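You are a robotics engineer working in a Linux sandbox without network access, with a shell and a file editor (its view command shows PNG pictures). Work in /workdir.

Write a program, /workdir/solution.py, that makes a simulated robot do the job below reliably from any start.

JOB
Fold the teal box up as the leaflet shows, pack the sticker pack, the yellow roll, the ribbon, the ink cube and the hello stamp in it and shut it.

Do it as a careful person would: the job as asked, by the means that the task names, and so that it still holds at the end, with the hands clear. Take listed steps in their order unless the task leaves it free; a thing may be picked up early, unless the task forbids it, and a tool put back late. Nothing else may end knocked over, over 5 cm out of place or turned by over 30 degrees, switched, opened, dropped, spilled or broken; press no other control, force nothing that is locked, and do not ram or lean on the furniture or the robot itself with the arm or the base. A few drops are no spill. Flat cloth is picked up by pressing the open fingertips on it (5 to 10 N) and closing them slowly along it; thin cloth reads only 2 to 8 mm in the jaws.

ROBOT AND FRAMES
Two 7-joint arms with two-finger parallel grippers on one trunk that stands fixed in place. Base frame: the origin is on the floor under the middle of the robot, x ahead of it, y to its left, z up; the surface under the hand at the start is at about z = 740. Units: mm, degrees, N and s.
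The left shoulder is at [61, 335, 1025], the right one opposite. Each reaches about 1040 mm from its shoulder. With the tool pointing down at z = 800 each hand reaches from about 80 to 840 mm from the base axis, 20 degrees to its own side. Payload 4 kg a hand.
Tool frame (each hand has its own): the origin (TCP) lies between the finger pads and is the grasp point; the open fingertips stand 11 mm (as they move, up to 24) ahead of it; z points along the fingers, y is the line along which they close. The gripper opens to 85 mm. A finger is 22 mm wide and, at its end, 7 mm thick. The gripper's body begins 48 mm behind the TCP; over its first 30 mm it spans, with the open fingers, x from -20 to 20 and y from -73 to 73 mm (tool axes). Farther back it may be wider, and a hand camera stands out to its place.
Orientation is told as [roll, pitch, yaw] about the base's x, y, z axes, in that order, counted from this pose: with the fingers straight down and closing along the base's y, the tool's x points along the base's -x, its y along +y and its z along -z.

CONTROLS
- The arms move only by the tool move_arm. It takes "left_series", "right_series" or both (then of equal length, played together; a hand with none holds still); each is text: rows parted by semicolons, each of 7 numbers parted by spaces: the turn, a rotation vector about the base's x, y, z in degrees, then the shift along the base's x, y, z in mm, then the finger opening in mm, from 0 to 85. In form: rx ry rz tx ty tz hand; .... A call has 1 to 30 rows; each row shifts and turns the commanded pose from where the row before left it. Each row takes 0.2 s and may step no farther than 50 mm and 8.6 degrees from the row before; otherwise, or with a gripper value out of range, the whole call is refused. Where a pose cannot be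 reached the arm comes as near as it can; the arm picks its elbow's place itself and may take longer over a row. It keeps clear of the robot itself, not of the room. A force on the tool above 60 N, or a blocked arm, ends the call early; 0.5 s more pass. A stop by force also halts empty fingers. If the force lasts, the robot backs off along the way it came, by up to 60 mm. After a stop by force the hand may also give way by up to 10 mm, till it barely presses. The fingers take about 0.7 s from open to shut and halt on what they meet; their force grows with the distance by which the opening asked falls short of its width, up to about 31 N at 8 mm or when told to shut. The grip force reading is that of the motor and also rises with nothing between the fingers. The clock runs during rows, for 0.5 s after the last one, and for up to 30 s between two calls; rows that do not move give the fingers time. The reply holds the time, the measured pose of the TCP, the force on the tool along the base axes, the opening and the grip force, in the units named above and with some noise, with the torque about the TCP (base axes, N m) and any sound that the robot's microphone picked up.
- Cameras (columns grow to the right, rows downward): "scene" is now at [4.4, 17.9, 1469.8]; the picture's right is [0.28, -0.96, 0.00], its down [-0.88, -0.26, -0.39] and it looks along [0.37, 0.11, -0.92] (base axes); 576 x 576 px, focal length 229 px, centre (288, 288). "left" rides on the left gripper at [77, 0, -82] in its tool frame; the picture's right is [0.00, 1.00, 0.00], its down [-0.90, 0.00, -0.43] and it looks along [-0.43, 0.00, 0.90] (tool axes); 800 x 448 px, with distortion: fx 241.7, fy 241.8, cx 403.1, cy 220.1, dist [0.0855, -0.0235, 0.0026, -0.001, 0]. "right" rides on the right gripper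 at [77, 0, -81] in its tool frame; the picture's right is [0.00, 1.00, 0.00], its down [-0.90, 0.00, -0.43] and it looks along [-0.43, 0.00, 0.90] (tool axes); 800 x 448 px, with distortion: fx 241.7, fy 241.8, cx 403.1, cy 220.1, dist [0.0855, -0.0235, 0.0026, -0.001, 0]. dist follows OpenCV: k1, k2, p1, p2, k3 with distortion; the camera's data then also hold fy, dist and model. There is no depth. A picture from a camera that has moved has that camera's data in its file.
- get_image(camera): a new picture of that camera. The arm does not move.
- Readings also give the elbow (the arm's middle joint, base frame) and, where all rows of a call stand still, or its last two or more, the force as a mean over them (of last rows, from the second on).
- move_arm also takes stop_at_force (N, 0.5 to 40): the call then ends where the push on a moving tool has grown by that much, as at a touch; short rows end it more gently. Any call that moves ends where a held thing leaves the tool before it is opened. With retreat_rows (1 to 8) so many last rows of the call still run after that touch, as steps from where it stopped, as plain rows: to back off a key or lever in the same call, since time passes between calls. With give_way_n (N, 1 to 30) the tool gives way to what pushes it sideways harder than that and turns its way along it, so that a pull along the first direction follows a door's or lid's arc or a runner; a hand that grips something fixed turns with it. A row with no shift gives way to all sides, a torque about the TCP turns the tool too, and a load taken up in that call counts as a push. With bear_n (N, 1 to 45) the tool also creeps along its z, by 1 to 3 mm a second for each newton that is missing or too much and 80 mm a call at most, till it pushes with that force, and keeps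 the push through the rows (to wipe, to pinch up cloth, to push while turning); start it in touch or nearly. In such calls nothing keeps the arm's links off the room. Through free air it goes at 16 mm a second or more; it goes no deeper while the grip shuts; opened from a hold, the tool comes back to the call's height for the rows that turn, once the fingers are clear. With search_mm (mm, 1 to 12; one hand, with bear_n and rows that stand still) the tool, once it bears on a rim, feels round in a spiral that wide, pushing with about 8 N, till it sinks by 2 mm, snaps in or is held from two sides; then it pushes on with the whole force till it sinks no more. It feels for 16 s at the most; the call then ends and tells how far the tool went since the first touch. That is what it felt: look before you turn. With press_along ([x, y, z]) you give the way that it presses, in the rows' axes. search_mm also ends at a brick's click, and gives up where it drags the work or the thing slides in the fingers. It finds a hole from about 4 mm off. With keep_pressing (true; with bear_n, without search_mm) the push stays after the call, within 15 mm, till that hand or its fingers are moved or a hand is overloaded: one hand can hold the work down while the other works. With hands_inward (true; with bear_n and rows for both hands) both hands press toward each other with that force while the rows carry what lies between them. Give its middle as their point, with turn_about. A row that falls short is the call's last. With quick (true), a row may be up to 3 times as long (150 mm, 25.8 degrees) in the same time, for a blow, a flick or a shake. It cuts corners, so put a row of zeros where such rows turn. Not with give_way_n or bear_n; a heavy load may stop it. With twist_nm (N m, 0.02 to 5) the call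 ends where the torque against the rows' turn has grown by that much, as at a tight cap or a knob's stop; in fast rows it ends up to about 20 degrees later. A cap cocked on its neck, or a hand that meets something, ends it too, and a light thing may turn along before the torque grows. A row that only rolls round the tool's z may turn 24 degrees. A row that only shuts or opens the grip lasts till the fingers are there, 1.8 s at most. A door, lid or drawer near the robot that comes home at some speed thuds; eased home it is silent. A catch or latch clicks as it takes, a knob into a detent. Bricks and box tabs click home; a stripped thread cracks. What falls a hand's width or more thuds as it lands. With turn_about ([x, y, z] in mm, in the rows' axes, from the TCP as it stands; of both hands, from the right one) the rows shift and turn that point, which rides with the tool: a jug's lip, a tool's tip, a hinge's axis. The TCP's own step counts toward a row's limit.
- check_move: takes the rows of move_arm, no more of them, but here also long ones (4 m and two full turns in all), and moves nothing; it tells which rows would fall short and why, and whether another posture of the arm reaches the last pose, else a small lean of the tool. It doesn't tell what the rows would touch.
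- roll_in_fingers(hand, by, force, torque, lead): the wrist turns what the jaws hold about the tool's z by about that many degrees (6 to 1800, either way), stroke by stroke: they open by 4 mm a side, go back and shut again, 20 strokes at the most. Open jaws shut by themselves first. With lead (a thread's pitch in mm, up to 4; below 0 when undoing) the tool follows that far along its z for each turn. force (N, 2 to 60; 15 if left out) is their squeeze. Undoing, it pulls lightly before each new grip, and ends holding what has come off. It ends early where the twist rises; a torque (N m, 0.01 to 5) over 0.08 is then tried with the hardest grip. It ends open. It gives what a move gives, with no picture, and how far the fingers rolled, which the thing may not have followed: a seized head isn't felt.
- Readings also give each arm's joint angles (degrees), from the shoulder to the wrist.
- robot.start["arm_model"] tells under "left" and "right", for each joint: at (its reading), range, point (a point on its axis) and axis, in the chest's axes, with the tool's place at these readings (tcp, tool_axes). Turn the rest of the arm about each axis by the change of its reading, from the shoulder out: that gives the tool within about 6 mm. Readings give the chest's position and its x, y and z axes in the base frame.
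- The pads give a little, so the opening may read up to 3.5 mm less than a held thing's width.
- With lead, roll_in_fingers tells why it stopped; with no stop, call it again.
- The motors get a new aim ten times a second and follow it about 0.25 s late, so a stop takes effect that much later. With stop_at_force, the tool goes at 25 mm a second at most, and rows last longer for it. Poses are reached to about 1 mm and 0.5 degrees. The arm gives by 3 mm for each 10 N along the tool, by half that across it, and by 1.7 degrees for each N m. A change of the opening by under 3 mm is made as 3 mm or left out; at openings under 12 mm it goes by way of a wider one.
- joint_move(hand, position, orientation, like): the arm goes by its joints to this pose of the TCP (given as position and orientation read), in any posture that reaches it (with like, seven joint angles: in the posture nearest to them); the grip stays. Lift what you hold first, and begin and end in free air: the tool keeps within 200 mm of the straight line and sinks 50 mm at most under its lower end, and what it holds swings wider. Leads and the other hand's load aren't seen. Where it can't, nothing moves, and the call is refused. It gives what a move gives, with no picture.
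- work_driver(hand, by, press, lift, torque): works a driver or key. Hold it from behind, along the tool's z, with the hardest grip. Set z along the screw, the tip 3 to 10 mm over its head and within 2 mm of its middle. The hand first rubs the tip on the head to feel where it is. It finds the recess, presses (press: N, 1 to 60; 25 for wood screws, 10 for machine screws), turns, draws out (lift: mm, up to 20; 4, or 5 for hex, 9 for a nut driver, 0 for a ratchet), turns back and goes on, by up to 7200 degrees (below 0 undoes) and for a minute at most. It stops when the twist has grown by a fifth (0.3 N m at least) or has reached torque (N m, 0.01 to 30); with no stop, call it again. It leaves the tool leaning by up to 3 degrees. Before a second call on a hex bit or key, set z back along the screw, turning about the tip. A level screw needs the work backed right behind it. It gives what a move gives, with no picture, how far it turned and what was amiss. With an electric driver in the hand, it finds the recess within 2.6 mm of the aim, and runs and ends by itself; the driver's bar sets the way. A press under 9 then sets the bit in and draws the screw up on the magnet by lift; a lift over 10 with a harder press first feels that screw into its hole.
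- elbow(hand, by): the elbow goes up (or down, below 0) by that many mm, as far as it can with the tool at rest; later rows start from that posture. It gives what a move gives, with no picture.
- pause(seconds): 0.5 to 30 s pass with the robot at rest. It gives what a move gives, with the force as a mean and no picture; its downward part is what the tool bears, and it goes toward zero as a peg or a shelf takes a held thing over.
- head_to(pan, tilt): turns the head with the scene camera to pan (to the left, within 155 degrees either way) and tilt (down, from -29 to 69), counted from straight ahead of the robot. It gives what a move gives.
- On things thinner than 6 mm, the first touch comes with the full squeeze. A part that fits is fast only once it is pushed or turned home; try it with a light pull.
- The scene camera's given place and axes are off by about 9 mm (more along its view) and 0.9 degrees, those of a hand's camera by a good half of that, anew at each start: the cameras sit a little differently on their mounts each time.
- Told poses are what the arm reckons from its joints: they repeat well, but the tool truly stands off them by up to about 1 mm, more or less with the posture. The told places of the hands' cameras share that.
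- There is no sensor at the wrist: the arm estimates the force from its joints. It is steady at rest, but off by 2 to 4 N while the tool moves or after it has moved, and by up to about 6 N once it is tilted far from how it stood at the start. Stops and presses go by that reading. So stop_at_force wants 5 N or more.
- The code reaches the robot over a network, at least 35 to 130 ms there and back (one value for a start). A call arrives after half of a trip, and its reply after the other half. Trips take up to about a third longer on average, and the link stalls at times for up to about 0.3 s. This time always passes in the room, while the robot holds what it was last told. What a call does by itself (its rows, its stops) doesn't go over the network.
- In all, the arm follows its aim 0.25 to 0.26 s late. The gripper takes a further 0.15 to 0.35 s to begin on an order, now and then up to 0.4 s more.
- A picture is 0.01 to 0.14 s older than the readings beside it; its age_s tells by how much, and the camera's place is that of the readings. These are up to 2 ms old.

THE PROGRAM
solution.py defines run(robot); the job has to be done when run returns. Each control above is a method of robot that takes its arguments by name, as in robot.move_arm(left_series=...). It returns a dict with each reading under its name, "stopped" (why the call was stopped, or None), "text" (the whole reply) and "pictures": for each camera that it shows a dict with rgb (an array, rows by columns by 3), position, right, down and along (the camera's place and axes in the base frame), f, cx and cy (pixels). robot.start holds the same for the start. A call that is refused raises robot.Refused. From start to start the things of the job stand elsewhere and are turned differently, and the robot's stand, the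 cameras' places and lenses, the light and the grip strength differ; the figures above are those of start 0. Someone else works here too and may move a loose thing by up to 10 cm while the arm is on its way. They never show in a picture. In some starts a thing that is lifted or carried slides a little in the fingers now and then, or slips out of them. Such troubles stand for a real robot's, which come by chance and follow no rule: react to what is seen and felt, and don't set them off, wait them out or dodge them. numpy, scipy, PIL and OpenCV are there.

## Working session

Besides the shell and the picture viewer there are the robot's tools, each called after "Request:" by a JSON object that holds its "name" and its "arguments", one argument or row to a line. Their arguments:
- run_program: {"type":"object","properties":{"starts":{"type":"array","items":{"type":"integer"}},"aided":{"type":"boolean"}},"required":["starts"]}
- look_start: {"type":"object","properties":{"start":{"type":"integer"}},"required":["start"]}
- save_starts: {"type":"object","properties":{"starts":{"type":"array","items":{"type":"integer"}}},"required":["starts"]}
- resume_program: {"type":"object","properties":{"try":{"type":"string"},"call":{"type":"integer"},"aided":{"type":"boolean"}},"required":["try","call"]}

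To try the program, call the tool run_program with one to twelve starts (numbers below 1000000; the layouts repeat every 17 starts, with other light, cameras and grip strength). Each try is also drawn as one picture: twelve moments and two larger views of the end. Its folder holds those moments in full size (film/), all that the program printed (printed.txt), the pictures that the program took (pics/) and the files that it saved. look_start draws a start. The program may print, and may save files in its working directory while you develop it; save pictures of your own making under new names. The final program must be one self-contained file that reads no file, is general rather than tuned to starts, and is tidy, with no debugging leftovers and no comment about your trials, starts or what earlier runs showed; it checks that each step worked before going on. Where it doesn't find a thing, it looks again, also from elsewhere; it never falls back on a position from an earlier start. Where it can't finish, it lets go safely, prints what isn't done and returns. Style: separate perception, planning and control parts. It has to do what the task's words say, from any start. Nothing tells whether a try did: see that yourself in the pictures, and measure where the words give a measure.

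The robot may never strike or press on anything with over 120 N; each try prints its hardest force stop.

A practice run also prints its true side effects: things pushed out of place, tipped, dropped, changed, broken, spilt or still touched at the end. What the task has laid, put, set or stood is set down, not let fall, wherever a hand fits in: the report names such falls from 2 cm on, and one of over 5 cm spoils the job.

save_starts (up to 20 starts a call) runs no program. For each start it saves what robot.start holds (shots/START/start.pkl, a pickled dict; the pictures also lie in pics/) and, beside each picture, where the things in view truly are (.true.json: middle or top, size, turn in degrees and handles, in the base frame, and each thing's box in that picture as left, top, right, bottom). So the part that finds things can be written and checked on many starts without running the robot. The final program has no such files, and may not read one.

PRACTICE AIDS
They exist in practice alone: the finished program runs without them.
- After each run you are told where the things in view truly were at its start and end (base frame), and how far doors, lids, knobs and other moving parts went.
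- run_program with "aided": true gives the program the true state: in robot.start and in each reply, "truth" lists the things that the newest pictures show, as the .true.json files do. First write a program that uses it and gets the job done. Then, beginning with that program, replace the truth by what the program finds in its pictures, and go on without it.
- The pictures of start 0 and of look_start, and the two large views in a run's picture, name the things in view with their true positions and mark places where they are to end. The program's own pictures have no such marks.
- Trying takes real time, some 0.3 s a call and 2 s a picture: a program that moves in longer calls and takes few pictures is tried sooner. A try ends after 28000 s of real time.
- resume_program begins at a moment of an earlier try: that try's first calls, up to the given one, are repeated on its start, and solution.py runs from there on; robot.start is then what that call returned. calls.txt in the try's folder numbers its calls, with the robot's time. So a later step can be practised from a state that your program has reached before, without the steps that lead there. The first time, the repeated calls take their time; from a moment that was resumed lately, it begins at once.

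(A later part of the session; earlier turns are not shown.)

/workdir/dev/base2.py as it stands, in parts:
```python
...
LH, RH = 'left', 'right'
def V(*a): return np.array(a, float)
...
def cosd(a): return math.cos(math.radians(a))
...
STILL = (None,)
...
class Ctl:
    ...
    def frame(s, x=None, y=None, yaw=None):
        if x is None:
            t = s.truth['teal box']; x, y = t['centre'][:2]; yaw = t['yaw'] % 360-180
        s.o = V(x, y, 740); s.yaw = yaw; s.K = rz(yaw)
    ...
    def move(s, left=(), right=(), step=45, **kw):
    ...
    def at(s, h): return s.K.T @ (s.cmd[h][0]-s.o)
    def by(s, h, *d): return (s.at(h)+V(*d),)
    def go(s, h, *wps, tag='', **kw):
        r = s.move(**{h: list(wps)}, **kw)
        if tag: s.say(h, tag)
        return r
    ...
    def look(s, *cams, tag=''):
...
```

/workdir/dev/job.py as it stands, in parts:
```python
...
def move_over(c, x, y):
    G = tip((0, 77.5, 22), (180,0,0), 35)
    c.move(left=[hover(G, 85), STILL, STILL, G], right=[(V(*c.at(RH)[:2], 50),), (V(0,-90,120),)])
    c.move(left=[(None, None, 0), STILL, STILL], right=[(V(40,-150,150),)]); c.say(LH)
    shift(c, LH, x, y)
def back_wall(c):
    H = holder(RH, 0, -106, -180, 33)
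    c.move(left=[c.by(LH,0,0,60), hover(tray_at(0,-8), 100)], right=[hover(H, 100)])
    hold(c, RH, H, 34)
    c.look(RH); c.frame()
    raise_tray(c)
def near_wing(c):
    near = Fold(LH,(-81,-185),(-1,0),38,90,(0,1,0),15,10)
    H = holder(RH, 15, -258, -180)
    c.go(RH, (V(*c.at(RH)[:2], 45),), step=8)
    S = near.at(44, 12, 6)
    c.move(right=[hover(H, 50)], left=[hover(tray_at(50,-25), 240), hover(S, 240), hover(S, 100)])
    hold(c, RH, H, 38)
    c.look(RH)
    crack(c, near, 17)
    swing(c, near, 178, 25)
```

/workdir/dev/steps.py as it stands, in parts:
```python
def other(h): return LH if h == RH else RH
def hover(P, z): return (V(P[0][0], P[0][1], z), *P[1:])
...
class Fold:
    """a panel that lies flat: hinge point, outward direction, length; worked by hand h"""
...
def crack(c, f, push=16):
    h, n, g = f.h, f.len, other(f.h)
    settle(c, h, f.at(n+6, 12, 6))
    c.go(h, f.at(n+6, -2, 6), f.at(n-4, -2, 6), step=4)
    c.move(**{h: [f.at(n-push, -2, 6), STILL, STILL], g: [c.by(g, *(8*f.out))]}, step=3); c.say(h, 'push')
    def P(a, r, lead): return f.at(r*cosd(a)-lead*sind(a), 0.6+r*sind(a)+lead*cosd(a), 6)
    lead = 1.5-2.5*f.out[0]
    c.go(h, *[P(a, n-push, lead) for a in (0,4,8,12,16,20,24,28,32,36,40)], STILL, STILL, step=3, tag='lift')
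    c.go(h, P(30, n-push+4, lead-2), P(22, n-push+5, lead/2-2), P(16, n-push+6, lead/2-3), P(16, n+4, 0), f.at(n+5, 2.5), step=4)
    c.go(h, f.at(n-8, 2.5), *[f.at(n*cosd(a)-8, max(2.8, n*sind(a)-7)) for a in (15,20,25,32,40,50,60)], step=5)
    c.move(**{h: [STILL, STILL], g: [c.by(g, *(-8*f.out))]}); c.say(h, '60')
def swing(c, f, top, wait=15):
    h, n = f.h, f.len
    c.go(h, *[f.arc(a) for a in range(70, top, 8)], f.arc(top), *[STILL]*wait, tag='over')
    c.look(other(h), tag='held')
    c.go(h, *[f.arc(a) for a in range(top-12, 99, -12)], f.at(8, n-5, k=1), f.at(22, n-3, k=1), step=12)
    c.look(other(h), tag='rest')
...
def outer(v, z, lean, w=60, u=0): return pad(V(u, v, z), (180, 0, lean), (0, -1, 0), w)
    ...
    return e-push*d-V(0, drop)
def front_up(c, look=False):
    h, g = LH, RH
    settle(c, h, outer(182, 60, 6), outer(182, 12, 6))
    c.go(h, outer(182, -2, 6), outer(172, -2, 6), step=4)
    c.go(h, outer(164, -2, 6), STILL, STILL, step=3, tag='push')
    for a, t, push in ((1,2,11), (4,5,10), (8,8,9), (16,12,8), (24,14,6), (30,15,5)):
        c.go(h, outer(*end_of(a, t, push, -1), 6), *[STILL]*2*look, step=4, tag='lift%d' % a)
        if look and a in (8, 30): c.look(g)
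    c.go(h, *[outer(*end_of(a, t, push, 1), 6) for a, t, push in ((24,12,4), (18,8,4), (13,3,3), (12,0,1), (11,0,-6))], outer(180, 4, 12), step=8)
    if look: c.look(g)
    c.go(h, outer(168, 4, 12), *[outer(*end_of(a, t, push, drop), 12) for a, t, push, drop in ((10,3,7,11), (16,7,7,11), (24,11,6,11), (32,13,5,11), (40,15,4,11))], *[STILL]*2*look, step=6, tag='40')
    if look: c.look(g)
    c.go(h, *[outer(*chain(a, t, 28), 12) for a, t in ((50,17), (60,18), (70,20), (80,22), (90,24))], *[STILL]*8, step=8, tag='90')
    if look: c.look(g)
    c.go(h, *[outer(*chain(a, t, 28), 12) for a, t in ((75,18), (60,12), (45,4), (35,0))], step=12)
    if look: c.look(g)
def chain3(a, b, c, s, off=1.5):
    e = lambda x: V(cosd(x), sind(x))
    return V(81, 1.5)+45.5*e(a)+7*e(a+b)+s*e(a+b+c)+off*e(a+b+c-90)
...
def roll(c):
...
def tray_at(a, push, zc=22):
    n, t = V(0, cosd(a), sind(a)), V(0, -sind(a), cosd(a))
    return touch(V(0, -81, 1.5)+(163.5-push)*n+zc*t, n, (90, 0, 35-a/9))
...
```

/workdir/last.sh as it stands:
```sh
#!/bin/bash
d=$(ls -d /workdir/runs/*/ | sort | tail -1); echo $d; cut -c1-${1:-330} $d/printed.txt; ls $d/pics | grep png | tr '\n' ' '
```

```bash
cd /workdir; python3 - <<'EOF'
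s=open('dev/steps.py').read()
old=s[s.index("    c.go(h, f.at(n-8, 2.5), *[f.at(n*cosd(a)-8"):s.index("def swing")]
s=s.replace(old,'''def lift60(c, f):
    h, n, g = f.h, f.len, other(f.h)
'''+old)
a=s.index("def front_up"); b=s.index("def chain3")
s=s[:a]+'''def front_up(c, look=False):
    h, g = LH, RH
    f = Fold(h, (0,126.5), (0,1), 48.5, 180)
    crack(c, f)
    if look: c.look(g)
    c.go(h, outer(168, 2.5, 12), *[outer(v, z, 12) for v, z in ((165,12), (159,24), (148,39), (135,52))], *[STILL]*2*look, step=5, tag='40')
    if look: c.look(g)
    c.go(h, *[outer(v, z, 12) for v, z in ((119,62), (95,69), (69,68), (55,62))], *[STILL]*6, step=8, tag='90')
    if look: c.look(g)
    c.move(left=[outer(v, z, 12) for v, z in ((69,70), (95,72), (119,68), (140,64))], right=[c.by(g, 0, -8, 0)], step=12)
    if look: c.look(g)
'''+s[b:]
open('dev/steps.py','w').write(s)
s=open('dev/job.py').read()
s=s.replace("    crack(c, near, 17)\n","    crack(c, near, 17); c.look(RH); lift60(c, near)\n")
s=s.replace("left=[hover(tray_at(50,-25), 240), hover(S, 240), hover(S, 100)]","left=[(V(-130, 30, 190),), (V(-115,-110,150), S[1]), hover(S, 90)]")
open('dev/job.py','w').write(s)
EOF
cat > dev/e11.py <<'EOF'
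def run(robot):
    c = Ctl(robot); c.frame(411, -232, -2)
    front_up(c, True); roll(c)
    assert abs(c.truth['teal box front wall']['now']-90) < 3
    c.frame(); move_over(c, 455, -170); back_wall(c); near_wing(c)
EOF
cat dev/base2.py dev/steps.py dev/job.py dev/e11.py > solution.py
```

```text
(no output)
```

Request:
{"name": "resume_program", "arguments": {
  "try": "035_start14",
  "call": 67,
  "aided": true
}}

```text
start 14: the program crashed; ended at 203 s after 29 calls; force stops 0; side effects: order is still touched; order inner is still touched; picture: runs/036_start14/film.png
truly, at the start (base frame, mm): teal box middle [493.0, -213.0, 741.0], turned 179.0 degrees; sticker pack middle [442.0, 82.0, 748.0], turned -137.0 degrees; teal box inside top [493.0, -215.0, 743.0], turned 179.0 degrees; yellow roll middle [559.0, 100.0, 751.0], turned 87.0 degrees; ribbon middle [347.0, 65.0, 749.0], turned 105.0 degrees; ink cube middle [412.0, 184.0, 749.0], turned 37.0 degrees; hello stamp middle [506.0, 185.0, 750.0], turned -159.0 degrees; black thumb nut middle [550.0, 400.0, 867.0], turned -90.0 degrees; white drive gear middle [550.0, 400.0, 853.0], turned -90.0 degrees; orange collar middle [550.0, 400.0, 841.0], turned -90.0 degrees; new roller middle [500.0, 280.0, 754.0], turned -90.0 degrees; ball bearing middle [550.0, 400.0, 829.0], turned -90.0 degrees; brass sleeve middle [550.0, 400.0, 815.0], turned -90.0 degrees; green guide wheel middle [550.0, 400.0, 801.0], turned -90.0 degrees; worn roller middle [550.0, 400.0, 782.0], turned -90.0 degrees; teal box front wall middle [494.0, -109.0, 741.0], turned to -0.0 degrees (shut 90.0, open 0.0)
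truly, at the end (base frame, mm): teal box middle [411.0, -230.0, 741.0], turned 179.0 degrees; sticker pack middle [442.0, 82.0, 748.0], turned -137.0 degrees; teal box inside top [411.0, -232.0, 743.0], turned 179.0 degrees; yellow roll middle [559.0, 100.0, 751.0], turned 87.0 degrees; ribbon middle [347.0, 65.0, 749.0], turned 105.0 degrees; ink cube middle [412.0, 184.0, 749.0], turned 37.0 degrees; hello stamp middle [506.0, 185.0, 750.0], turned -159.0 degrees; teal box inner wall middle [413.0, -168.0, 799.0], turned to 16.6 degrees (shut 90.0, open 0.0); teal box wall top middle [414.0, -145.0, 788.0], turned to 60.0 degrees (shut 90.0, open 0.0); teal box back wall middle [409.0, -335.0, 741.0], turned to 0.1 degrees (shut 90.0, open 0.0); teal box front wall middle [414.0, -145.0, 764.0], turned to 81.3 degrees (shut 90.0, open 0.0); teal box left back ear middle [472.0, -310.0, 765.0], turned to 90.5 degrees (shut 90.0, open 0.0); teal box right back ear middle [347.0, -307.0, 765.0], turned to 89.8 degrees (shut 90.0, open 0.0); teal box left front ear middle [473.0, -153.0, 766.0], turned to 88.6 degrees (shut 90.0, open 0.0); teal box right front ear middle [354.0, -150.0, 765.0], turned to 88.6 degrees (shut 90.0, open 0.0); teal box left side middle [499.0, -233.0, 764.0], turned to 86.7 degrees (shut 90.0, open 0.0)
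truly, parts that move: teal box front wall turns from 90 (shut) to 0 (open) degrees: -0 at the start, -0.1 to 97.8 on the way, 81.3 at the end; teal box left side turns from 90 (shut) to 0 (open) degrees: 85.2 at the start, 73.3 to 88.9 on the way, 86.7 at the end; teal box wall top turns from 90 (shut) to 0 (open) degrees: -0 at the start, -0 to 87.2 on the way, 60 at the end; teal box left back ear turns from 90 (shut) to 0 (open) degrees: -27.5 at the start, -27.5 to 159.8 on the way, 90.5 at the end; teal box inner wall turns from 90 (shut) to 0 (open) degrees: -0 at the start, -0 to 28.6 on the way, 16.6 at the end; teal box right side turns from 90 (shut) to 0 (open) degrees: 85.5 at the start, 79.1 to 85.5 on the way, 79.1 at the end; teal box right front ear turns from 90 (shut) to 0 (open) degrees: -28.9 at the start, -28.9 to 150.5 on the way, 88.6 at the end; teal box left front ear turns from 90 (shut) to 0 (open) degrees: -27.4 at the start, -27.4 to 149.7 on the way, 88.6 at the end
.2]
LOOK #6 123s  box=412,-230,741/179/0 front=1.1 inner=5.8 Fbe=90.5 Ffe=84.5 Fside=79.1 Nbe=89.8 Nfe=84.9 top=1.0
40 #7 t=164.8 l p [  1.5 111.5  77.1] F [0.7 4.7 1.8] w 61.2 lag [-1.5 -1.9 -0.3]
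LOOK #8 134s  box=412,-229,741/179/0 front=24.4 inner=26.2 Fbe=90.5 Ffe=84.5 Fside=79.1 Nbe=89.8 Nfe=84.9 top=25.6
90 #9 t=169.4 l p [ 1.5 32.  87.9] F [-0.8  5.1  3.5] w 61.2 lag [-1.5 -2.4 -1.1]
LOOK #10 144s  box=412,-229,741/179/0 front=95.1 inner=23.6 Fbe=90.5 Ffe=118.7 Fside=77.4 Nbe=89.8 Nfe=125.4 top=29.7
LOOK #12 152s  box=412,-229,741/179/0 front=49.0 inner=11.4 Fbe=90.5 Ffe=84.6 Fside=77.0 Nbe=89.8 Nfe=85.0 top=12.9
over #14 t=178.7 l p [ 2.  69.1 60.4] F [-1.3  2.3  9.4] w 47.2 lag [-2.   0.9 -6.4]
down26 #15 t=180.7 l p [ 2.4 64.6 54.2] F [0.5 6.1 9.8] w 45.2 lag [-2.4 -2.1 -5.7]
down18 #16 t=182.1 l p [ 2.9 67.5 49.4] F [-0.8  7.3 12.4] w 41.6 lag [-2.9 -2.5 -8.3]
down11 #17 t=183.5 l p [ 2.8 68.  48.6] F [-1.7  5.8 20.9] w 42.0 lag [ -2.8  -0.  -13.9]
down7 #18 t=184.7 l p [ 3.  69.  45.5] F [-0.9  5.  22. ] w 42.8 lag [ -3.    1.5 -14.4]
LOOK #19 178s  box=412,-230,741/178/0 front=95.0 inner=25.6 Fbe=90.5 Ffe=125.7 Fside=76.1 Nbe=89.8 Nfe=123.5 top=50.6
w17 #20 t=186.6 l p [ 3.  71.8 45. ] F [-0.4  3.1 16.9] w 41.6 lag [ -3.    2.7 -11.6]
w10 #21 t=188.2 l p [ 2.9 73.5 44.7] F [ 1.7 -1.4 14.4] w 41.2 lag [ -2.9   4.5 -11.2]
w0 #22 t=190.1 l p [ 3.  78.2 43.9] F [ 0.1 -2.  13.5] w 41.2 lag [ -3.    4.8 -10.7]
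LOOK #23 190s  box=412,-230,741/178/0 front=81.4 inner=28.6 Fbe=90.5 Ffe=108.7 Fside=80.0 Nbe=89.8 Nfe=106.4 top=63.3
  ! 24 stopped in row 5 (left hand): the held thing left the tool; the commanded pose is now the measured one []
after stop #24 t=197.5 l p [ 1.6 78.8 86.3] F [-0.   0.9  1. ] w 22.8 lag [0. 0. 0.]
after stop #24 t=197.5 r p [  2.6 -58.   25.2] F [-1.1 -1.4  2.8] w 0.0 lag [0. 0. 0.]
settle left [0.7 1.1 0. ]
click #27 t=202.2 l p [-0.5 66.2 68.6] F [ 0.3 -2.6 11.3] w 0.0 lag [ 0.5  3.8 -6.4]
LOOK #29 213s  box=411,-230,741/179/0 front=81.3 inner=16.6 Fbe=90.5 Ffe=88.6 Fside=86.7 Nbe=89.8 Nfe=88.6 top=60.0
Traceback (most recent call last):
  File "solution.py", line 310, in run
    assert abs(c.truth['teal box front wall']['now']-90) < 3
           ^^^^^^^^^^^^^^^^^^^^^^^^^^^^^^^^^^^^^^^^^^^^^^^^^
AssertionError
```

```bash
cd /workdir; ./last.sh 200 | head -60
```

```text
/workdir/runs/036_start14/
settle left [ 1.1  0.3 -0.1]
push #3 t=153.6 l p [  1.7 145.1  20.4] F [-2.9 21.8 10. ] w 64.4 lag [ -1.7 -14.   -0.3]
lift #4 t=157.0 l p [  1.7 137.5  44.9] F [-3.5 23.4  9.3] w 64.4 lag [ -1.7 -15.   -0.2]
LOOK #6 123s  box=412,-230,741/179/0 front=1.1 inner=5.8 Fbe=90.5 Ffe=84.5 Fside=79.1 Nbe=89.8 Nfe=84.9 top=1.0
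40 #7 t=164.8 l p [  1.5 111.5  77.1] F [0.7 4.7 1.8] w 61.2 lag [-1.5 -1.9 -0.3]
LOOK #8 134s  box=412,-229,741/179/0 front=24.4 inner=26.2 Fbe=90.5 Ffe=84.5 Fside=79.1 Nbe=89.8 Nfe=84.9 top=25.6
90 #9 t=169.4 l p [ 1.5 32.  87.9] F [-0.8  5.1  3.5] w 61.2 lag [-1.5 -2.4 -1.1]
LOOK #10 144s  box=412,-229,741/179/0 front=95.1 inner=23.6 Fbe=90.5 Ffe=118.7 Fside=77.4 Nbe=89.8 Nfe=125.4 top=29.7
LOOK #12 152s  box=412,-229,741/179/0 front=49.0 inner=11.4 Fbe=90.5 Ffe=84.6 Fside=77.0 Nbe=89.8 Nfe=85.0 top=12.9
over #14 t=178.7 l p [ 2.  69.1 60.4] F [-1.3  2.3  9.4] w 47.2 lag [-2.   0.9 -6.4]
down26 #15 t=180.7 l p [ 2.4 64.6 54.2] F [0.5 6.1 9.8] w 45.2 lag [-2.4 -2.1 -5.7]
down18 #16 t=182.1 l p [ 2.9 67.5 49.4] F [-0.8  7.3 12.4] w 41.6 lag [-2.9 -2.5 -8.3]
down11 #17 t=183.5 l p [ 2.8 68.  48.6] F [-1.7  5.8 20.9] w 42.0 lag [ -2.8  -0.  -13.9]
down7 #18 t=184.7 l p [ 3.  69.  45.5] F [-0.9  5.  22. ] w 42.8 lag [ -3.    1.5 -14.4]
LOOK #19 178s  box=412,-230,741/178/0 front=95.0 inner=25.6 Fbe=90.5 Ffe=125.7 Fside=76.1 Nbe=89.8 Nfe=123.5 top=50.6
w17 #20 t=186.6 l p [ 3.  71.8 45. ] F [-0.4  3.1 16.9] w 41.6 lag [ -3.    2.7 -11.6]
w10 #21 t=188.2 l p [ 2.9 73.5 44.7] F [ 1.7 -1.4 14.4] w 41.2 lag [ -2.9   4.5 -11.2]
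w0 #22 t=190.1 l p [ 3.  78.2 43.9] F [ 0.1 -2.  13.5] w 41.2 lag [ -3.    4.8 -10.7]
LOOK #23 190s  box=412,-230,741/178/0 front=81.4 inner=28.6 Fbe=90.5 Ffe=108.7 Fside=80.0 Nbe=89.8 Nfe=106.4 top=63.3
  ! 24 stopped in row 5 (left hand): the held thing left the tool; the commanded pose is now the measured one []
after stop #24 t=197.5 l p [ 1.6 78.8 86.3] F [-0.   0.9  1. ] w 22.8 lag [0. 0. 0.]
after stop #24 t=197.5 r p [  2.6 -58.   25.2] F [-1.1 -1.4  2.8] w 0.0 lag [0. 0. 0.]
settle left [0.7 1.1 0. ]
click #27 t=202.2 l p [-0.5 66.2 68.6] F [ 0.3 -2.6 11.3] w 0.0 lag [ 0.5  3.8 -6.4]
LOOK #29 213s  box=411,-230,741/179/0 front=81.3 inner=16.6 Fbe=90.5 Ffe=88.6 Fside=86.7 Nbe=89.8 Nfe=88.6 top=60.0
Traceback (most recent call last):
  File "solution.py", line 310, in run
    assert abs(c.truth['teal box front wall']['now']-90) < 3
           ^^^^^^^^^^^^^^^^^^^^^^^^^^^^^^^^^^^^^^^^^^^^^^^^^
AssertionError
090_right.png 097_right.png 100_right.png 102_right.png 104_right.png 113_right.png 117_right.png 124_right.png 
```

```bash
cd /workdir; ls; cat dev/base2.py
```

```text
dev
last.sh
mont.py
pics
runs
shots
solution.py
start0
import numpy as np, cv2, math, time, re
np.set_printoptions(suppress=True)
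from scipy.spatial.transform import Rotation as Rot
R0 = np.diag([-1.0, 1.0, -1.0])
LH, RH = 'left', 'right'
def V(*a): return np.array(a, float)
def sind(a): return math.sin(math.radians(a))
def cosd(a): return math.cos(math.radians(a))
def rz(deg): return Rot.from_rotvec([0, 0, deg], degrees=True).as_matrix()
def pose_of(r, h):
    return np.array(r[h+'_position'], float), Rot.from_euler('xyz', r[h+'_orientation'], degrees=True).as_matrix() @ R0
def tip_ahead(w):
    y = 37.0-(85-w)/2
    return math.sqrt(57.5**2-y*y)-33
def axes(o):
    """o = (yaw, lean toward +u, lean toward +v)"""
    return Rot.from_rotvec([-o[2], o[1], 0], degrees=True).as_matrix() @ rz(o[0]) @ R0
def attitude(R, h):
    z = -R[:, 2]; a = math.degrees(math.acos(np.clip(z[2], -1, 1))); n = max(math.hypot(z[0], z[1]), 1e-9)
    lu, lv = a*z[0]/n, a*z[1]/n
    M = axes((0, lu, lv)).T @ R
    yaw = -math.degrees(math.atan2(M[1, 0], M[0, 0])); lo = -50 if h == LH else -310
    return V((yaw-lo) % 360+lo, lu, lv)
def corners(w):
    t = tip_ahead(w)
    return np.array([(x, y, t) for x in (-11, 11) for y in (-w/2-7, w/2+7)])
def tip(p, o, w=0):
    """pose with the middle of the fingertips over p and their lowest corner at p's height"""
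    R = axes(o); q = V(*p)-R @ V(0, 0, tip_ahead(w))
    q[2] = p[2]-(corners(w) @ R.T)[:, 2].min()
    return q, o, w
def edge(p, o, toward, w=0):
    """pose with the fingertip edge that leads toward a direction at p"""
    R = axes(o); f = V(0, w/2+7, tip_ahead(w))
    if R[:, 1] @ V(*toward) < 0: f[1] *= -1
    return V(*p)-R @ f, o, w
def pad(p, o, toward, w):
    """pose with the lower edge of the pad that faces toward a direction at p"""
    R = axes(o); f = V(0, w/2, tip_ahead(w))
    if R[:, 1] @ V(*toward) > 0: f[1] *= -1
    return V(*p)-R @ f, o, w
STILL = (None,)
T0 = time.time()
SKIP = ('stopped','left_','right_','chest','head','time','left j','right j')
class Ctl:
    def __init__(s, robot):
        s.robot = robot; s.last = robot.start
        s.w = {h: float(min(85, robot.start[h+'_width'])) for h in (LH, RH)}
        for h in s.w:
            if s.w[h] < 2: s.w[h] = 0
        s.cmd = {}
        for h in s.w: s.sync(h)
        s.truth = {}; s.calls = 0
        s.o = V(0,0,0); s.yaw = 0; s.K = np.eye(3)
        s.note(robot.start)
    def note(s, r):
        for t in r.get('truth', []) or []: s.truth[t['name']] = t
    def frame(s, x=None, y=None, yaw=None):
        if x is None:
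            t = s.truth['teal box']; x, y = t['centre'][:2]; yaw = t['yaw'] % 360-180
        s.o = V(x, y, 740); s.yaw = yaw; s.K = rz(yaw)
    def pose(s, h):
        p, R = pose_of(s.last, h)
        return s.K.T @ (p-s.o), s.K.T @ R
    def force(s, h): return s.K.T @ V(*s.last[h+'_ft_force'])
    def say(s, h, tag=''):
        p, R = s.pose(h)
        print(tag, '#%d t=%.1f'%(s.calls, s.last['time']), h[0], 'p', p.round(1), 'F', s.force(h).round(1), 'w', s.last[h+'_width'], 'lag', (s.at(h)-p).round(1))
    def sync(s, h):
        p, R = pose_of(s.last, h); s.cmd[h] = (p, attitude(R, h))
    def path(s, h, wps, step, dstep=7.5):
        p0, o0 = s.cmd[h]; out = []
        for wp in wps:
            p, o, w = (list(wp)+[None, None])[:3]
            p = p0 if p is None else s.o + s.K @ V(*p)
            o = o0 if o is None else V(o[0]+s.yaw, *(s.K[:2, :2] @ V(*o[1:])))
            if w is not None: s.w[h] = w
            n = int(max(1, math.ceil(np.linalg.norm(p-p0)/step), math.ceil(np.linalg.norm(o-o0)/dstep)))
            out += [(p0+(p-p0)*k/n, o0+(o-o0)*k/n, s.w[h]) for k in range(1, n+1)]
            p0, o0 = p, o
        return out
    def move(s, left=(), right=(), step=45, **kw):
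        paths = {h: s.path(h, w, step) for h, w in ((LH, left), (RH, right))}
        n = max(len(r) for r in paths.values())
        for h, P in paths.items():
            P += [P[-1] if P else (*s.cmd[h], s.w[h])]*(n-len(P))
        i = 0
        while i < n:
            args = {}
            for h, P in paths.items():
                Q = [s.cmd[h]]+P[i:i+30]
                args[h+'_series'] = ';'.join(' '.join('%.3f' % v for v in (*Rot.from_matrix(axes(b[1]) @ axes(a[1]).T).as_rotvec(degrees=True), *(b[0]-a[0]), b[2])) for a, b in zip(Q, Q[1:]))
                s.cmd[h] = Q[-1][:2]
            s.last = s.robot.move_arm(**args, **kw); s.note(s.last); s.calls += 1
            stop = s.last['stopped'] or ''
            extra = [l[:170] for l in s.last['text'].split('\n') if not l.startswith(SKIP)]
            if extra or stop: print('  !', s.calls, stop, extra)
            if 'out of reach' in s.last['text']: raise RuntimeError('short')
            if 'held thing left' in stop:
                row = int(re.search(r'row (\d+)', stop).group(1))
                for h in paths: s.sync(h); s.say(h, 'after stop')
                i += row-1
                continue
            if stop:
                for h in paths: s.sync(h)
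                break
            i += 30
        return s.last
    def at(s, h): return s.K.T @ (s.cmd[h][0]-s.o)
    def by(s, h, *d): return (s.at(h)+V(*d),)
    def go(s, h, *wps, tag='', **kw):
        r = s.move(**{h: list(wps)}, **kw)
        if tag: s.say(h, tag)
        return r
    def press(s, hands, force, first=14):
        h = hands[0]
        s.go(h, STILL, STILL); f0 = s.force(h)[2]
        s.go(h, s.by(h, 0, 0, -first), STILL, STILL, step=4)
        for _ in range(3):
            miss = force-(s.force(h)[2]-f0)
            if miss < 3: break
            s.go(h, s.by(h, 0, 0, -min(12, miss/2.0)), STILL, STILL, step=4)
        s.say(h, 'press')
    def look(s, *cams, tag=''):
        out = {}
        for cam in cams:
            r = s.robot.get_image(camera=cam); s.note(r); s.calls += 1
            for t in r.get('truth', []) or []:
                if 'now' in t and abs(t['now']) > 0.6: out[t['name'][9:]] = t['now']
                if t['name'] == 'teal box': out['box'] = '%d,%d,%d/%d/%d' % (*t['centre'], t['yaw'], t['tilt'])
        sh = lambda k: k.replace('right ','N').replace('left ','F').replace(' ','').replace('frontear','fe').replace('backear','be').replace('lidwing','wing').replace('wall','')
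        print('LOOK #%d %ds' % (s.calls, time.time()-T0), tag, ' '.join('%s=%s' % (sh(k), v) for k, v in sorted(out.items())))
        return r
```

```bash
cd /workdir; cat dev/steps.py; echo ------; cat dev/job.py; echo ------; cat dev/e7.py; echo ------; cat dev/e11.py
```

```text
def other(h): return LH if h == RH else RH
def hover(P, z): return (V(P[0][0], P[0][1], z), *P[1:])
def holder(h, u, v, yaw=None, lean=30):
    return tip((u,v,4), (-90 if yaw is None else yaw,0,-lean) if h == RH else (90 if yaw is None else yaw,0,lean))
def hold(c, h, P, force=36):
    c.go(h, hover(P,45), P)
    c.press((h,), force)
def unhold(c, h, z=110):
    c.go(h, (V(*c.at(h)[:2], 35),), step=8)
    c.go(h, (V(*c.at(h)[:2], z),))
class Fold:
    """a panel that lies flat: hinge point, outward direction, length; worked by hand h"""
    def __init__(s, h, hinge, out, length, yaw, along=(0,0,0), lean=0, lean0=0):
        s.h, s.hinge, s.out, s.len, s.yaw, s.along, s.lean, s.lean0 = h, V(*hinge, 0), V(*out, 0), length, yaw, V(*along), lean, lean0
    def at(s, d, z, lean=12, k=0):
        side = s.along/max(np.linalg.norm(s.along), 1e-9)
        l = lean*s.out+(s.lean0+(s.lean-s.lean0)*k)*side
        o = (s.yaw, l[0], l[1])
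        P = pad(s.hinge+s.out*d+s.along*k+V(0,0,z), o, -s.out, 60)
        P[0][2] += 11*abs(sind(s.lean0+(s.lean-s.lean0)*k))
        return P
    def arc(s, a):
        r = s.len-8
        return s.at(r*cosd(a)+2*sind(a), 1.5+r*sind(a)-2*cosd(a), k=min(1, max(0, (a-60)/50)))
def settle(c, h, *wps):
    c.go(h, *wps, STILL, STILL)
    print('settle', h, (c.at(h)-c.pose(h)[0]).round(1))
    c.cmd[h] = (pose_of(c.last, h)[0], c.cmd[h][1])
def crack(c, f, push=16):
    h, n, g = f.h, f.len, other(f.h)
    settle(c, h, f.at(n+6, 12, 6))
    c.go(h, f.at(n+6, -2, 6), f.at(n-4, -2, 6), step=4)
    c.move(**{h: [f.at(n-push, -2, 6), STILL, STILL], g: [c.by(g, *(8*f.out))]}, step=3); c.say(h, 'push')
    def P(a, r, lead): return f.at(r*cosd(a)-lead*sind(a), 0.6+r*sind(a)+lead*cosd(a), 6)
    lead = 1.5-2.5*f.out[0]
    c.go(h, *[P(a, n-push, lead) for a in (0,4,8,12,16,20,24,28,32,36,40)], STILL, STILL, step=3, tag='lift')
    c.go(h, P(30, n-push+4, lead-2), P(22, n-push+5, lead/2-2), P(16, n-push+6, lead/2-3), P(16, n+4, 0), f.at(n+5, 2.5), step=4)
def lift60(c, f):
    h, n, g = f.h, f.len, other(f.h)
    c.go(h, f.at(n-8, 2.5), *[f.at(n*cosd(a)-8, max(2.8, n*sind(a)-7)) for a in (15,20,25,32,40,50,60)], step=5)
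    c.move(**{h: [STILL, STILL], g: [c.by(g, *(-8*f.out))]}); c.say(h, '60')
def swing(c, f, top, wait=15):
    h, n = f.h, f.len
    c.go(h, *[f.arc(a) for a in range(70, top, 8)], f.arc(top), *[STILL]*wait, tag='over')
    c.look(other(h), tag='held')
    c.go(h, *[f.arc(a) for a in range(top-12, 99, -12)], f.at(8, n-5, k=1), f.at(22, n-3, k=1), step=12)
    c.look(other(h), tag='rest')
def shift(c, h, x, y):
    p = c.at(h); o = c.cmd[h][1]; o = (o[0]-c.yaw, *(c.K[:2,:2].T @ o[1:]))
    c.frame(x, y, 0)
    c.go(h, (p, o), STILL, step=20)
    c.go(h, (None, None, 40), STILL)
def finger_points(w=0):
    t = tip_ahead(w)
    return np.array([(x, y*(w/2+7), t-d) for x in (-11, 11) for y in (-1, 1) for d in range(0, 38, 2)]
                    + [(x, y*(w/2+13.5), t-d) for x in (-7.5, 7.5) for y in (-1, 1) for d in range(6, 38, 2)])
class Ear:
    def __init__(s, h, su, sv, o, z=22):
        s.h, s.su, s.sv, s.o, s.z = h, su, sv, o, z
        s.hinge = V(88.5*su, 77.5 if sv > 0 else -79, 0); s.r = 40 if sv > 0 else 35
    def at(s, a, gap=0):
        d = V(-s.su*sind(a), s.sv*cosd(a), 0); n = V(-s.su*cosd(a), -s.sv*sind(a), 0)
        p, o, w = tip(s.hinge+s.r*d+V(0,0,s.z), s.o)
        P = p+finger_points() @ axes(o).T; P = P[P[:, 2] < 45]
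        return p-n*(((P-s.hinge) @ n).max()+1.5+gap), o, w
def fold_ear(c, e, top, wait=10):
    h = e.h
    S = e.at(-32, 6)
    c.go(h, hover(S, 90), S)
    c.go(h, *[e.at(a) for a in range(-20, top, 15)], e.at(top), *[STILL]*wait, tag='ear')
    c.look(other(h), tag='held')
    E = e.at(72, 4)
    c.go(h, *[e.at(a) for a in range(top-15, 75, -15)], E, hover(E, 90))
def chain(a, t, s, off=1.5):
    """(v, z) on the outer face of the inner wall, s from its hinge"""
    e = lambda x: V(cosd(x), sind(x))
    return V(81, 1.5)+45.5*e(a)+7*e(a+t)+s*e(a+2*t)+off*e(a+2*t-90)
def outer(v, z, lean, w=60, u=0): return pad(V(u, v, z), (180, 0, lean), (0, -1, 0), w)
def inner(v, z, lean, w, u=0): return pad(V(u, v, z), (180, 0, lean), (0, 1, 0), w)
def end_of(a, t, push, drop=0):
    e = chain(a, t, 41.5); d = e-V(81, 1.5); d /= np.linalg.norm(d)
    return e-push*d-V(0, drop)
def front_up(c, look=False):
    h, g = LH, RH
    f = Fold(h, (0,126.5), (0,1), 48.5, 180)
    crack(c, f)
    if look: c.look(g)
    c.go(h, outer(168, 2.5, 12), *[outer(v, z, 12) for v, z in ((165,12), (159,24), (148,39), (135,52))], *[STILL]*2*look, step=5, tag='40')
    if look: c.look(g)
    c.go(h, *[outer(v, z, 12) for v, z in ((119,62), (95,69), (69,68), (55,62))], *[STILL]*6, step=8, tag='90')
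    if look: c.look(g)
    c.move(left=[outer(v, z, 12) for v, z in ((69,70), (95,72), (119,68), (140,64))], right=[c.by(g, 0, -8, 0)], step=12)
    if look: c.look(g)
def chain3(a, b, c, s, off=1.5):
    e = lambda x: V(cosd(x), sind(x))
    return V(81, 1.5)+45.5*e(a)+7*e(a+b)+s*e(a+b+c)+off*e(a+b+c-90)
def roller(a, b, c, lean, w, s=24, gap=0):
    v, z = chain3(a, b, c, s, 1.5+gap+7*max(0, sind(180-lean-a-b-c)))
    return inner(v, z, lean, w)
def roll(c):
    h, g = LH, RH
    S = roller(40, 30, 2, 20, 48, gap=8)
    c.go(h, (V(*c.at(h)[:2], 125),), hover(S, 125), S)
    c.go(h, *[roller(*k) for k in ((55,42,8,20,48,25), (68,55,10,20,48,26), (80,68,11,20,48,28), (88,80,15,18,48,30), (90,92,18,12,45,32))], step=8, tag='over')
    for v, z in ((42, 26), (47, 18), (53, 11), (58, 7)):
        c.go(h, inner(v, z, 0, 83-v), STILL, STILL, step=5, tag='down%d' % z)
    c.look(g)
    for w in (17, 10, 0):
        c.go(h, outer(83, 9, 0, w), *[STILL]*4, step=4, tag='w%d' % w)
    c.look(g)
    c.go(h, (None, None, 22), STILL, STILL, tip((0, 77.5, 60), (180,0,0), 22))
    settle(c, h, tip((0, 70, 60), (180,0,0)), STILL, STILL)
    c.go(h, tip((0, 70, 38), (180,0,0)), STILL, STILL, step=4, tag='click')
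    c.go(h, tip((0, 70, 60), (180,0,0)))
    c.look(g)
def touch(p, n, o, w=0):
    """pose with the fingertips over p, touching the plane through p with the normal n"""
    R = axes(o); n = V(*n); q = V(*p)-R @ V(0, 0, tip_ahead(w))
    return q-n*(((q+finger_points(w) @ R.T)-V(*p)) @ n).min(), o, w
def tray_at(a, push, zc=22):
    n, t = V(0, cosd(a), sind(a)), V(0, -sind(a), cosd(a))
    return touch(V(0, -81, 1.5)+(163.5-push)*n+zc*t, n, (90, 0, 35-a/9))
def free(c, h, z=110):
    """lift a hand off and take its true place as the aim"""
    settle(c, h, (V(*c.at(h)[:2], max(z, c.at(h)[2])),))
def raise_tray(c):
    S = tray_at(0, -8)
    settle(c, LH, hover(S, 100), S)
    c.go(LH, tray_at(0, 7), *[tray_at(a, 7) for a in range(4, 30, 4)], STILL, STILL, step=6, tag='28')
    c.look(RH)
    c.go(LH, *[tray_at(a, 6) for a in range(34, 96, 6)], *[STILL]*20, tag='94')
    c.look(RH)
    c.go(LH, *[tray_at(a, 4) for a in range(86, 55, -6)], tray_at(52, 0), tray_at(50, -25))
    c.look(RH)
------
def back_ears(c):
    c.go(RH, (V(*c.at(RH)[:2], 110),))
    fold_ear(c, Ear(RH, 1, -1, (-270, 0, -15)), 168, 15)
    fold_ear(c, Ear(RH, -1, -1, (-270, 15, -15)), 168, 15)
def front_ears(c):
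    H = holder(RH, 0, -45, -180)
    c.go(LH, (V(*c.at(LH)[:2], 60),), step=8)
    e = Ear(LH, 1, 1, (180,-10,20))
    c.move(left=[(V(*c.at(LH)[:2], 130),), hover(e.at(-32, 8), 130)], right=[hover(H, 110)])
    settle(c, LH)
    hold(c, RH, H, 30)
    c.look(RH); c.frame()
    fold_ear(c, e, 155, 15)
    fold_ear(c, Ear(LH, -1, 1, (180, 0, 15)), 155, 15)
def front_wall(c):
    c.go(LH, hover(outer(182, 60, 6), 100))
    c.look(RH); c.frame()
    front_up(c, True)
def move_over(c, x, y):
    G = tip((0, 77.5, 22), (180,0,0), 35)
    c.move(left=[hover(G, 85), STILL, STILL, G], right=[(V(*c.at(RH)[:2], 50),), (V(0,-90,120),)])
    c.move(left=[(None, None, 0), STILL, STILL], right=[(V(40,-150,150),)]); c.say(LH)
    shift(c, LH, x, y)
def back_wall(c):
    H = holder(RH, 0, -106, -180, 33)
    c.move(left=[c.by(LH,0,0,60), hover(tray_at(0,-8), 100)], right=[hover(H, 100)])
    hold(c, RH, H, 34)
    c.look(RH); c.frame()
    raise_tray(c)
def near_wing(c):
    near = Fold(LH,(-81,-185),(-1,0),38,90,(0,1,0),15,10)
    H = holder(RH, 15, -258, -180)
    c.go(RH, (V(*c.at(RH)[:2], 45),), step=8)
    S = near.at(44, 12, 6)
    c.move(right=[hover(H, 50)], left=[(V(-130, 30, 190),), (V(-115,-110,150), S[1]), hover(S, 90)])
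    hold(c, RH, H, 38)
    c.look(RH)
    crack(c, near, 17); c.look(RH); lift60(c, near)
    swing(c, near, 178, 25)
------
def run(robot):
    c = Ctl(robot); c.frame()
    near = Fold(LH, (-86,0), (-1,0), 45, 270, (0,30,0), 15)
    far = Fold(RH, (86,0), (1,0), 45, -270, (0,-30,0), 15)
    H = holder(RH, 0, -50)
    c.move(left=[hover(near.at(51,0,3), 150)], right=[hover(H, 200), hover(H, 100)])
    hold(c, RH, H)
    c.look(RH); c.frame()
    crack(c, near)
    swing(c, near, 172)
    G = tip((-86,20,15), (270,0,10), 45)
    c.go(LH, hover(near.at(30,42,k=1), 85), hover(G, 85), G)
    c.move(left=[(None, None, 0), STILL, STILL], right=[(V(*c.at(RH)[:2], 35),), (V(*c.at(RH)[:2], 110),)], step=25)
    c.say(LH, 'pinch')
    c.move(right=[(V(0,-170,150), (-180,0,-15))])
    shift(c, LH, 410, -230)
    H = holder(LH, 0, 45)
    c.go(LH, c.by(LH,0,0,70))
    c.move(left=[(V(-40,140,150), (180,0,15), 0), hover(H, 100)], right=[(V(100,-100,150), (-270,0,0)), hover(far.at(51,0,3), 100)])
    hold(c, LH, H)
    c.look(LH); c.frame()
    crack(c, far)
    swing(c, far, 172)
    c.go(RH, hover(far.at(30,42,k=1), 90))
    c.frame()
    fold_ear(c, Ear(RH, 1, -1, (-270, 0, -15)), 145)
    fold_ear(c, Ear(RH, -1, -1, (-270, 15, -15)), 145)
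    c.look(LH, RH, tag='ears')
------
def run(robot):
    c = Ctl(robot); c.frame(411, -232, -2)
    front_up(c, True); roll(c)
    assert abs(c.truth['teal box front wall']['now']-90) < 3
    c.frame(); move_over(c, 455, -170); back_wall(c); near_wing(c)
```

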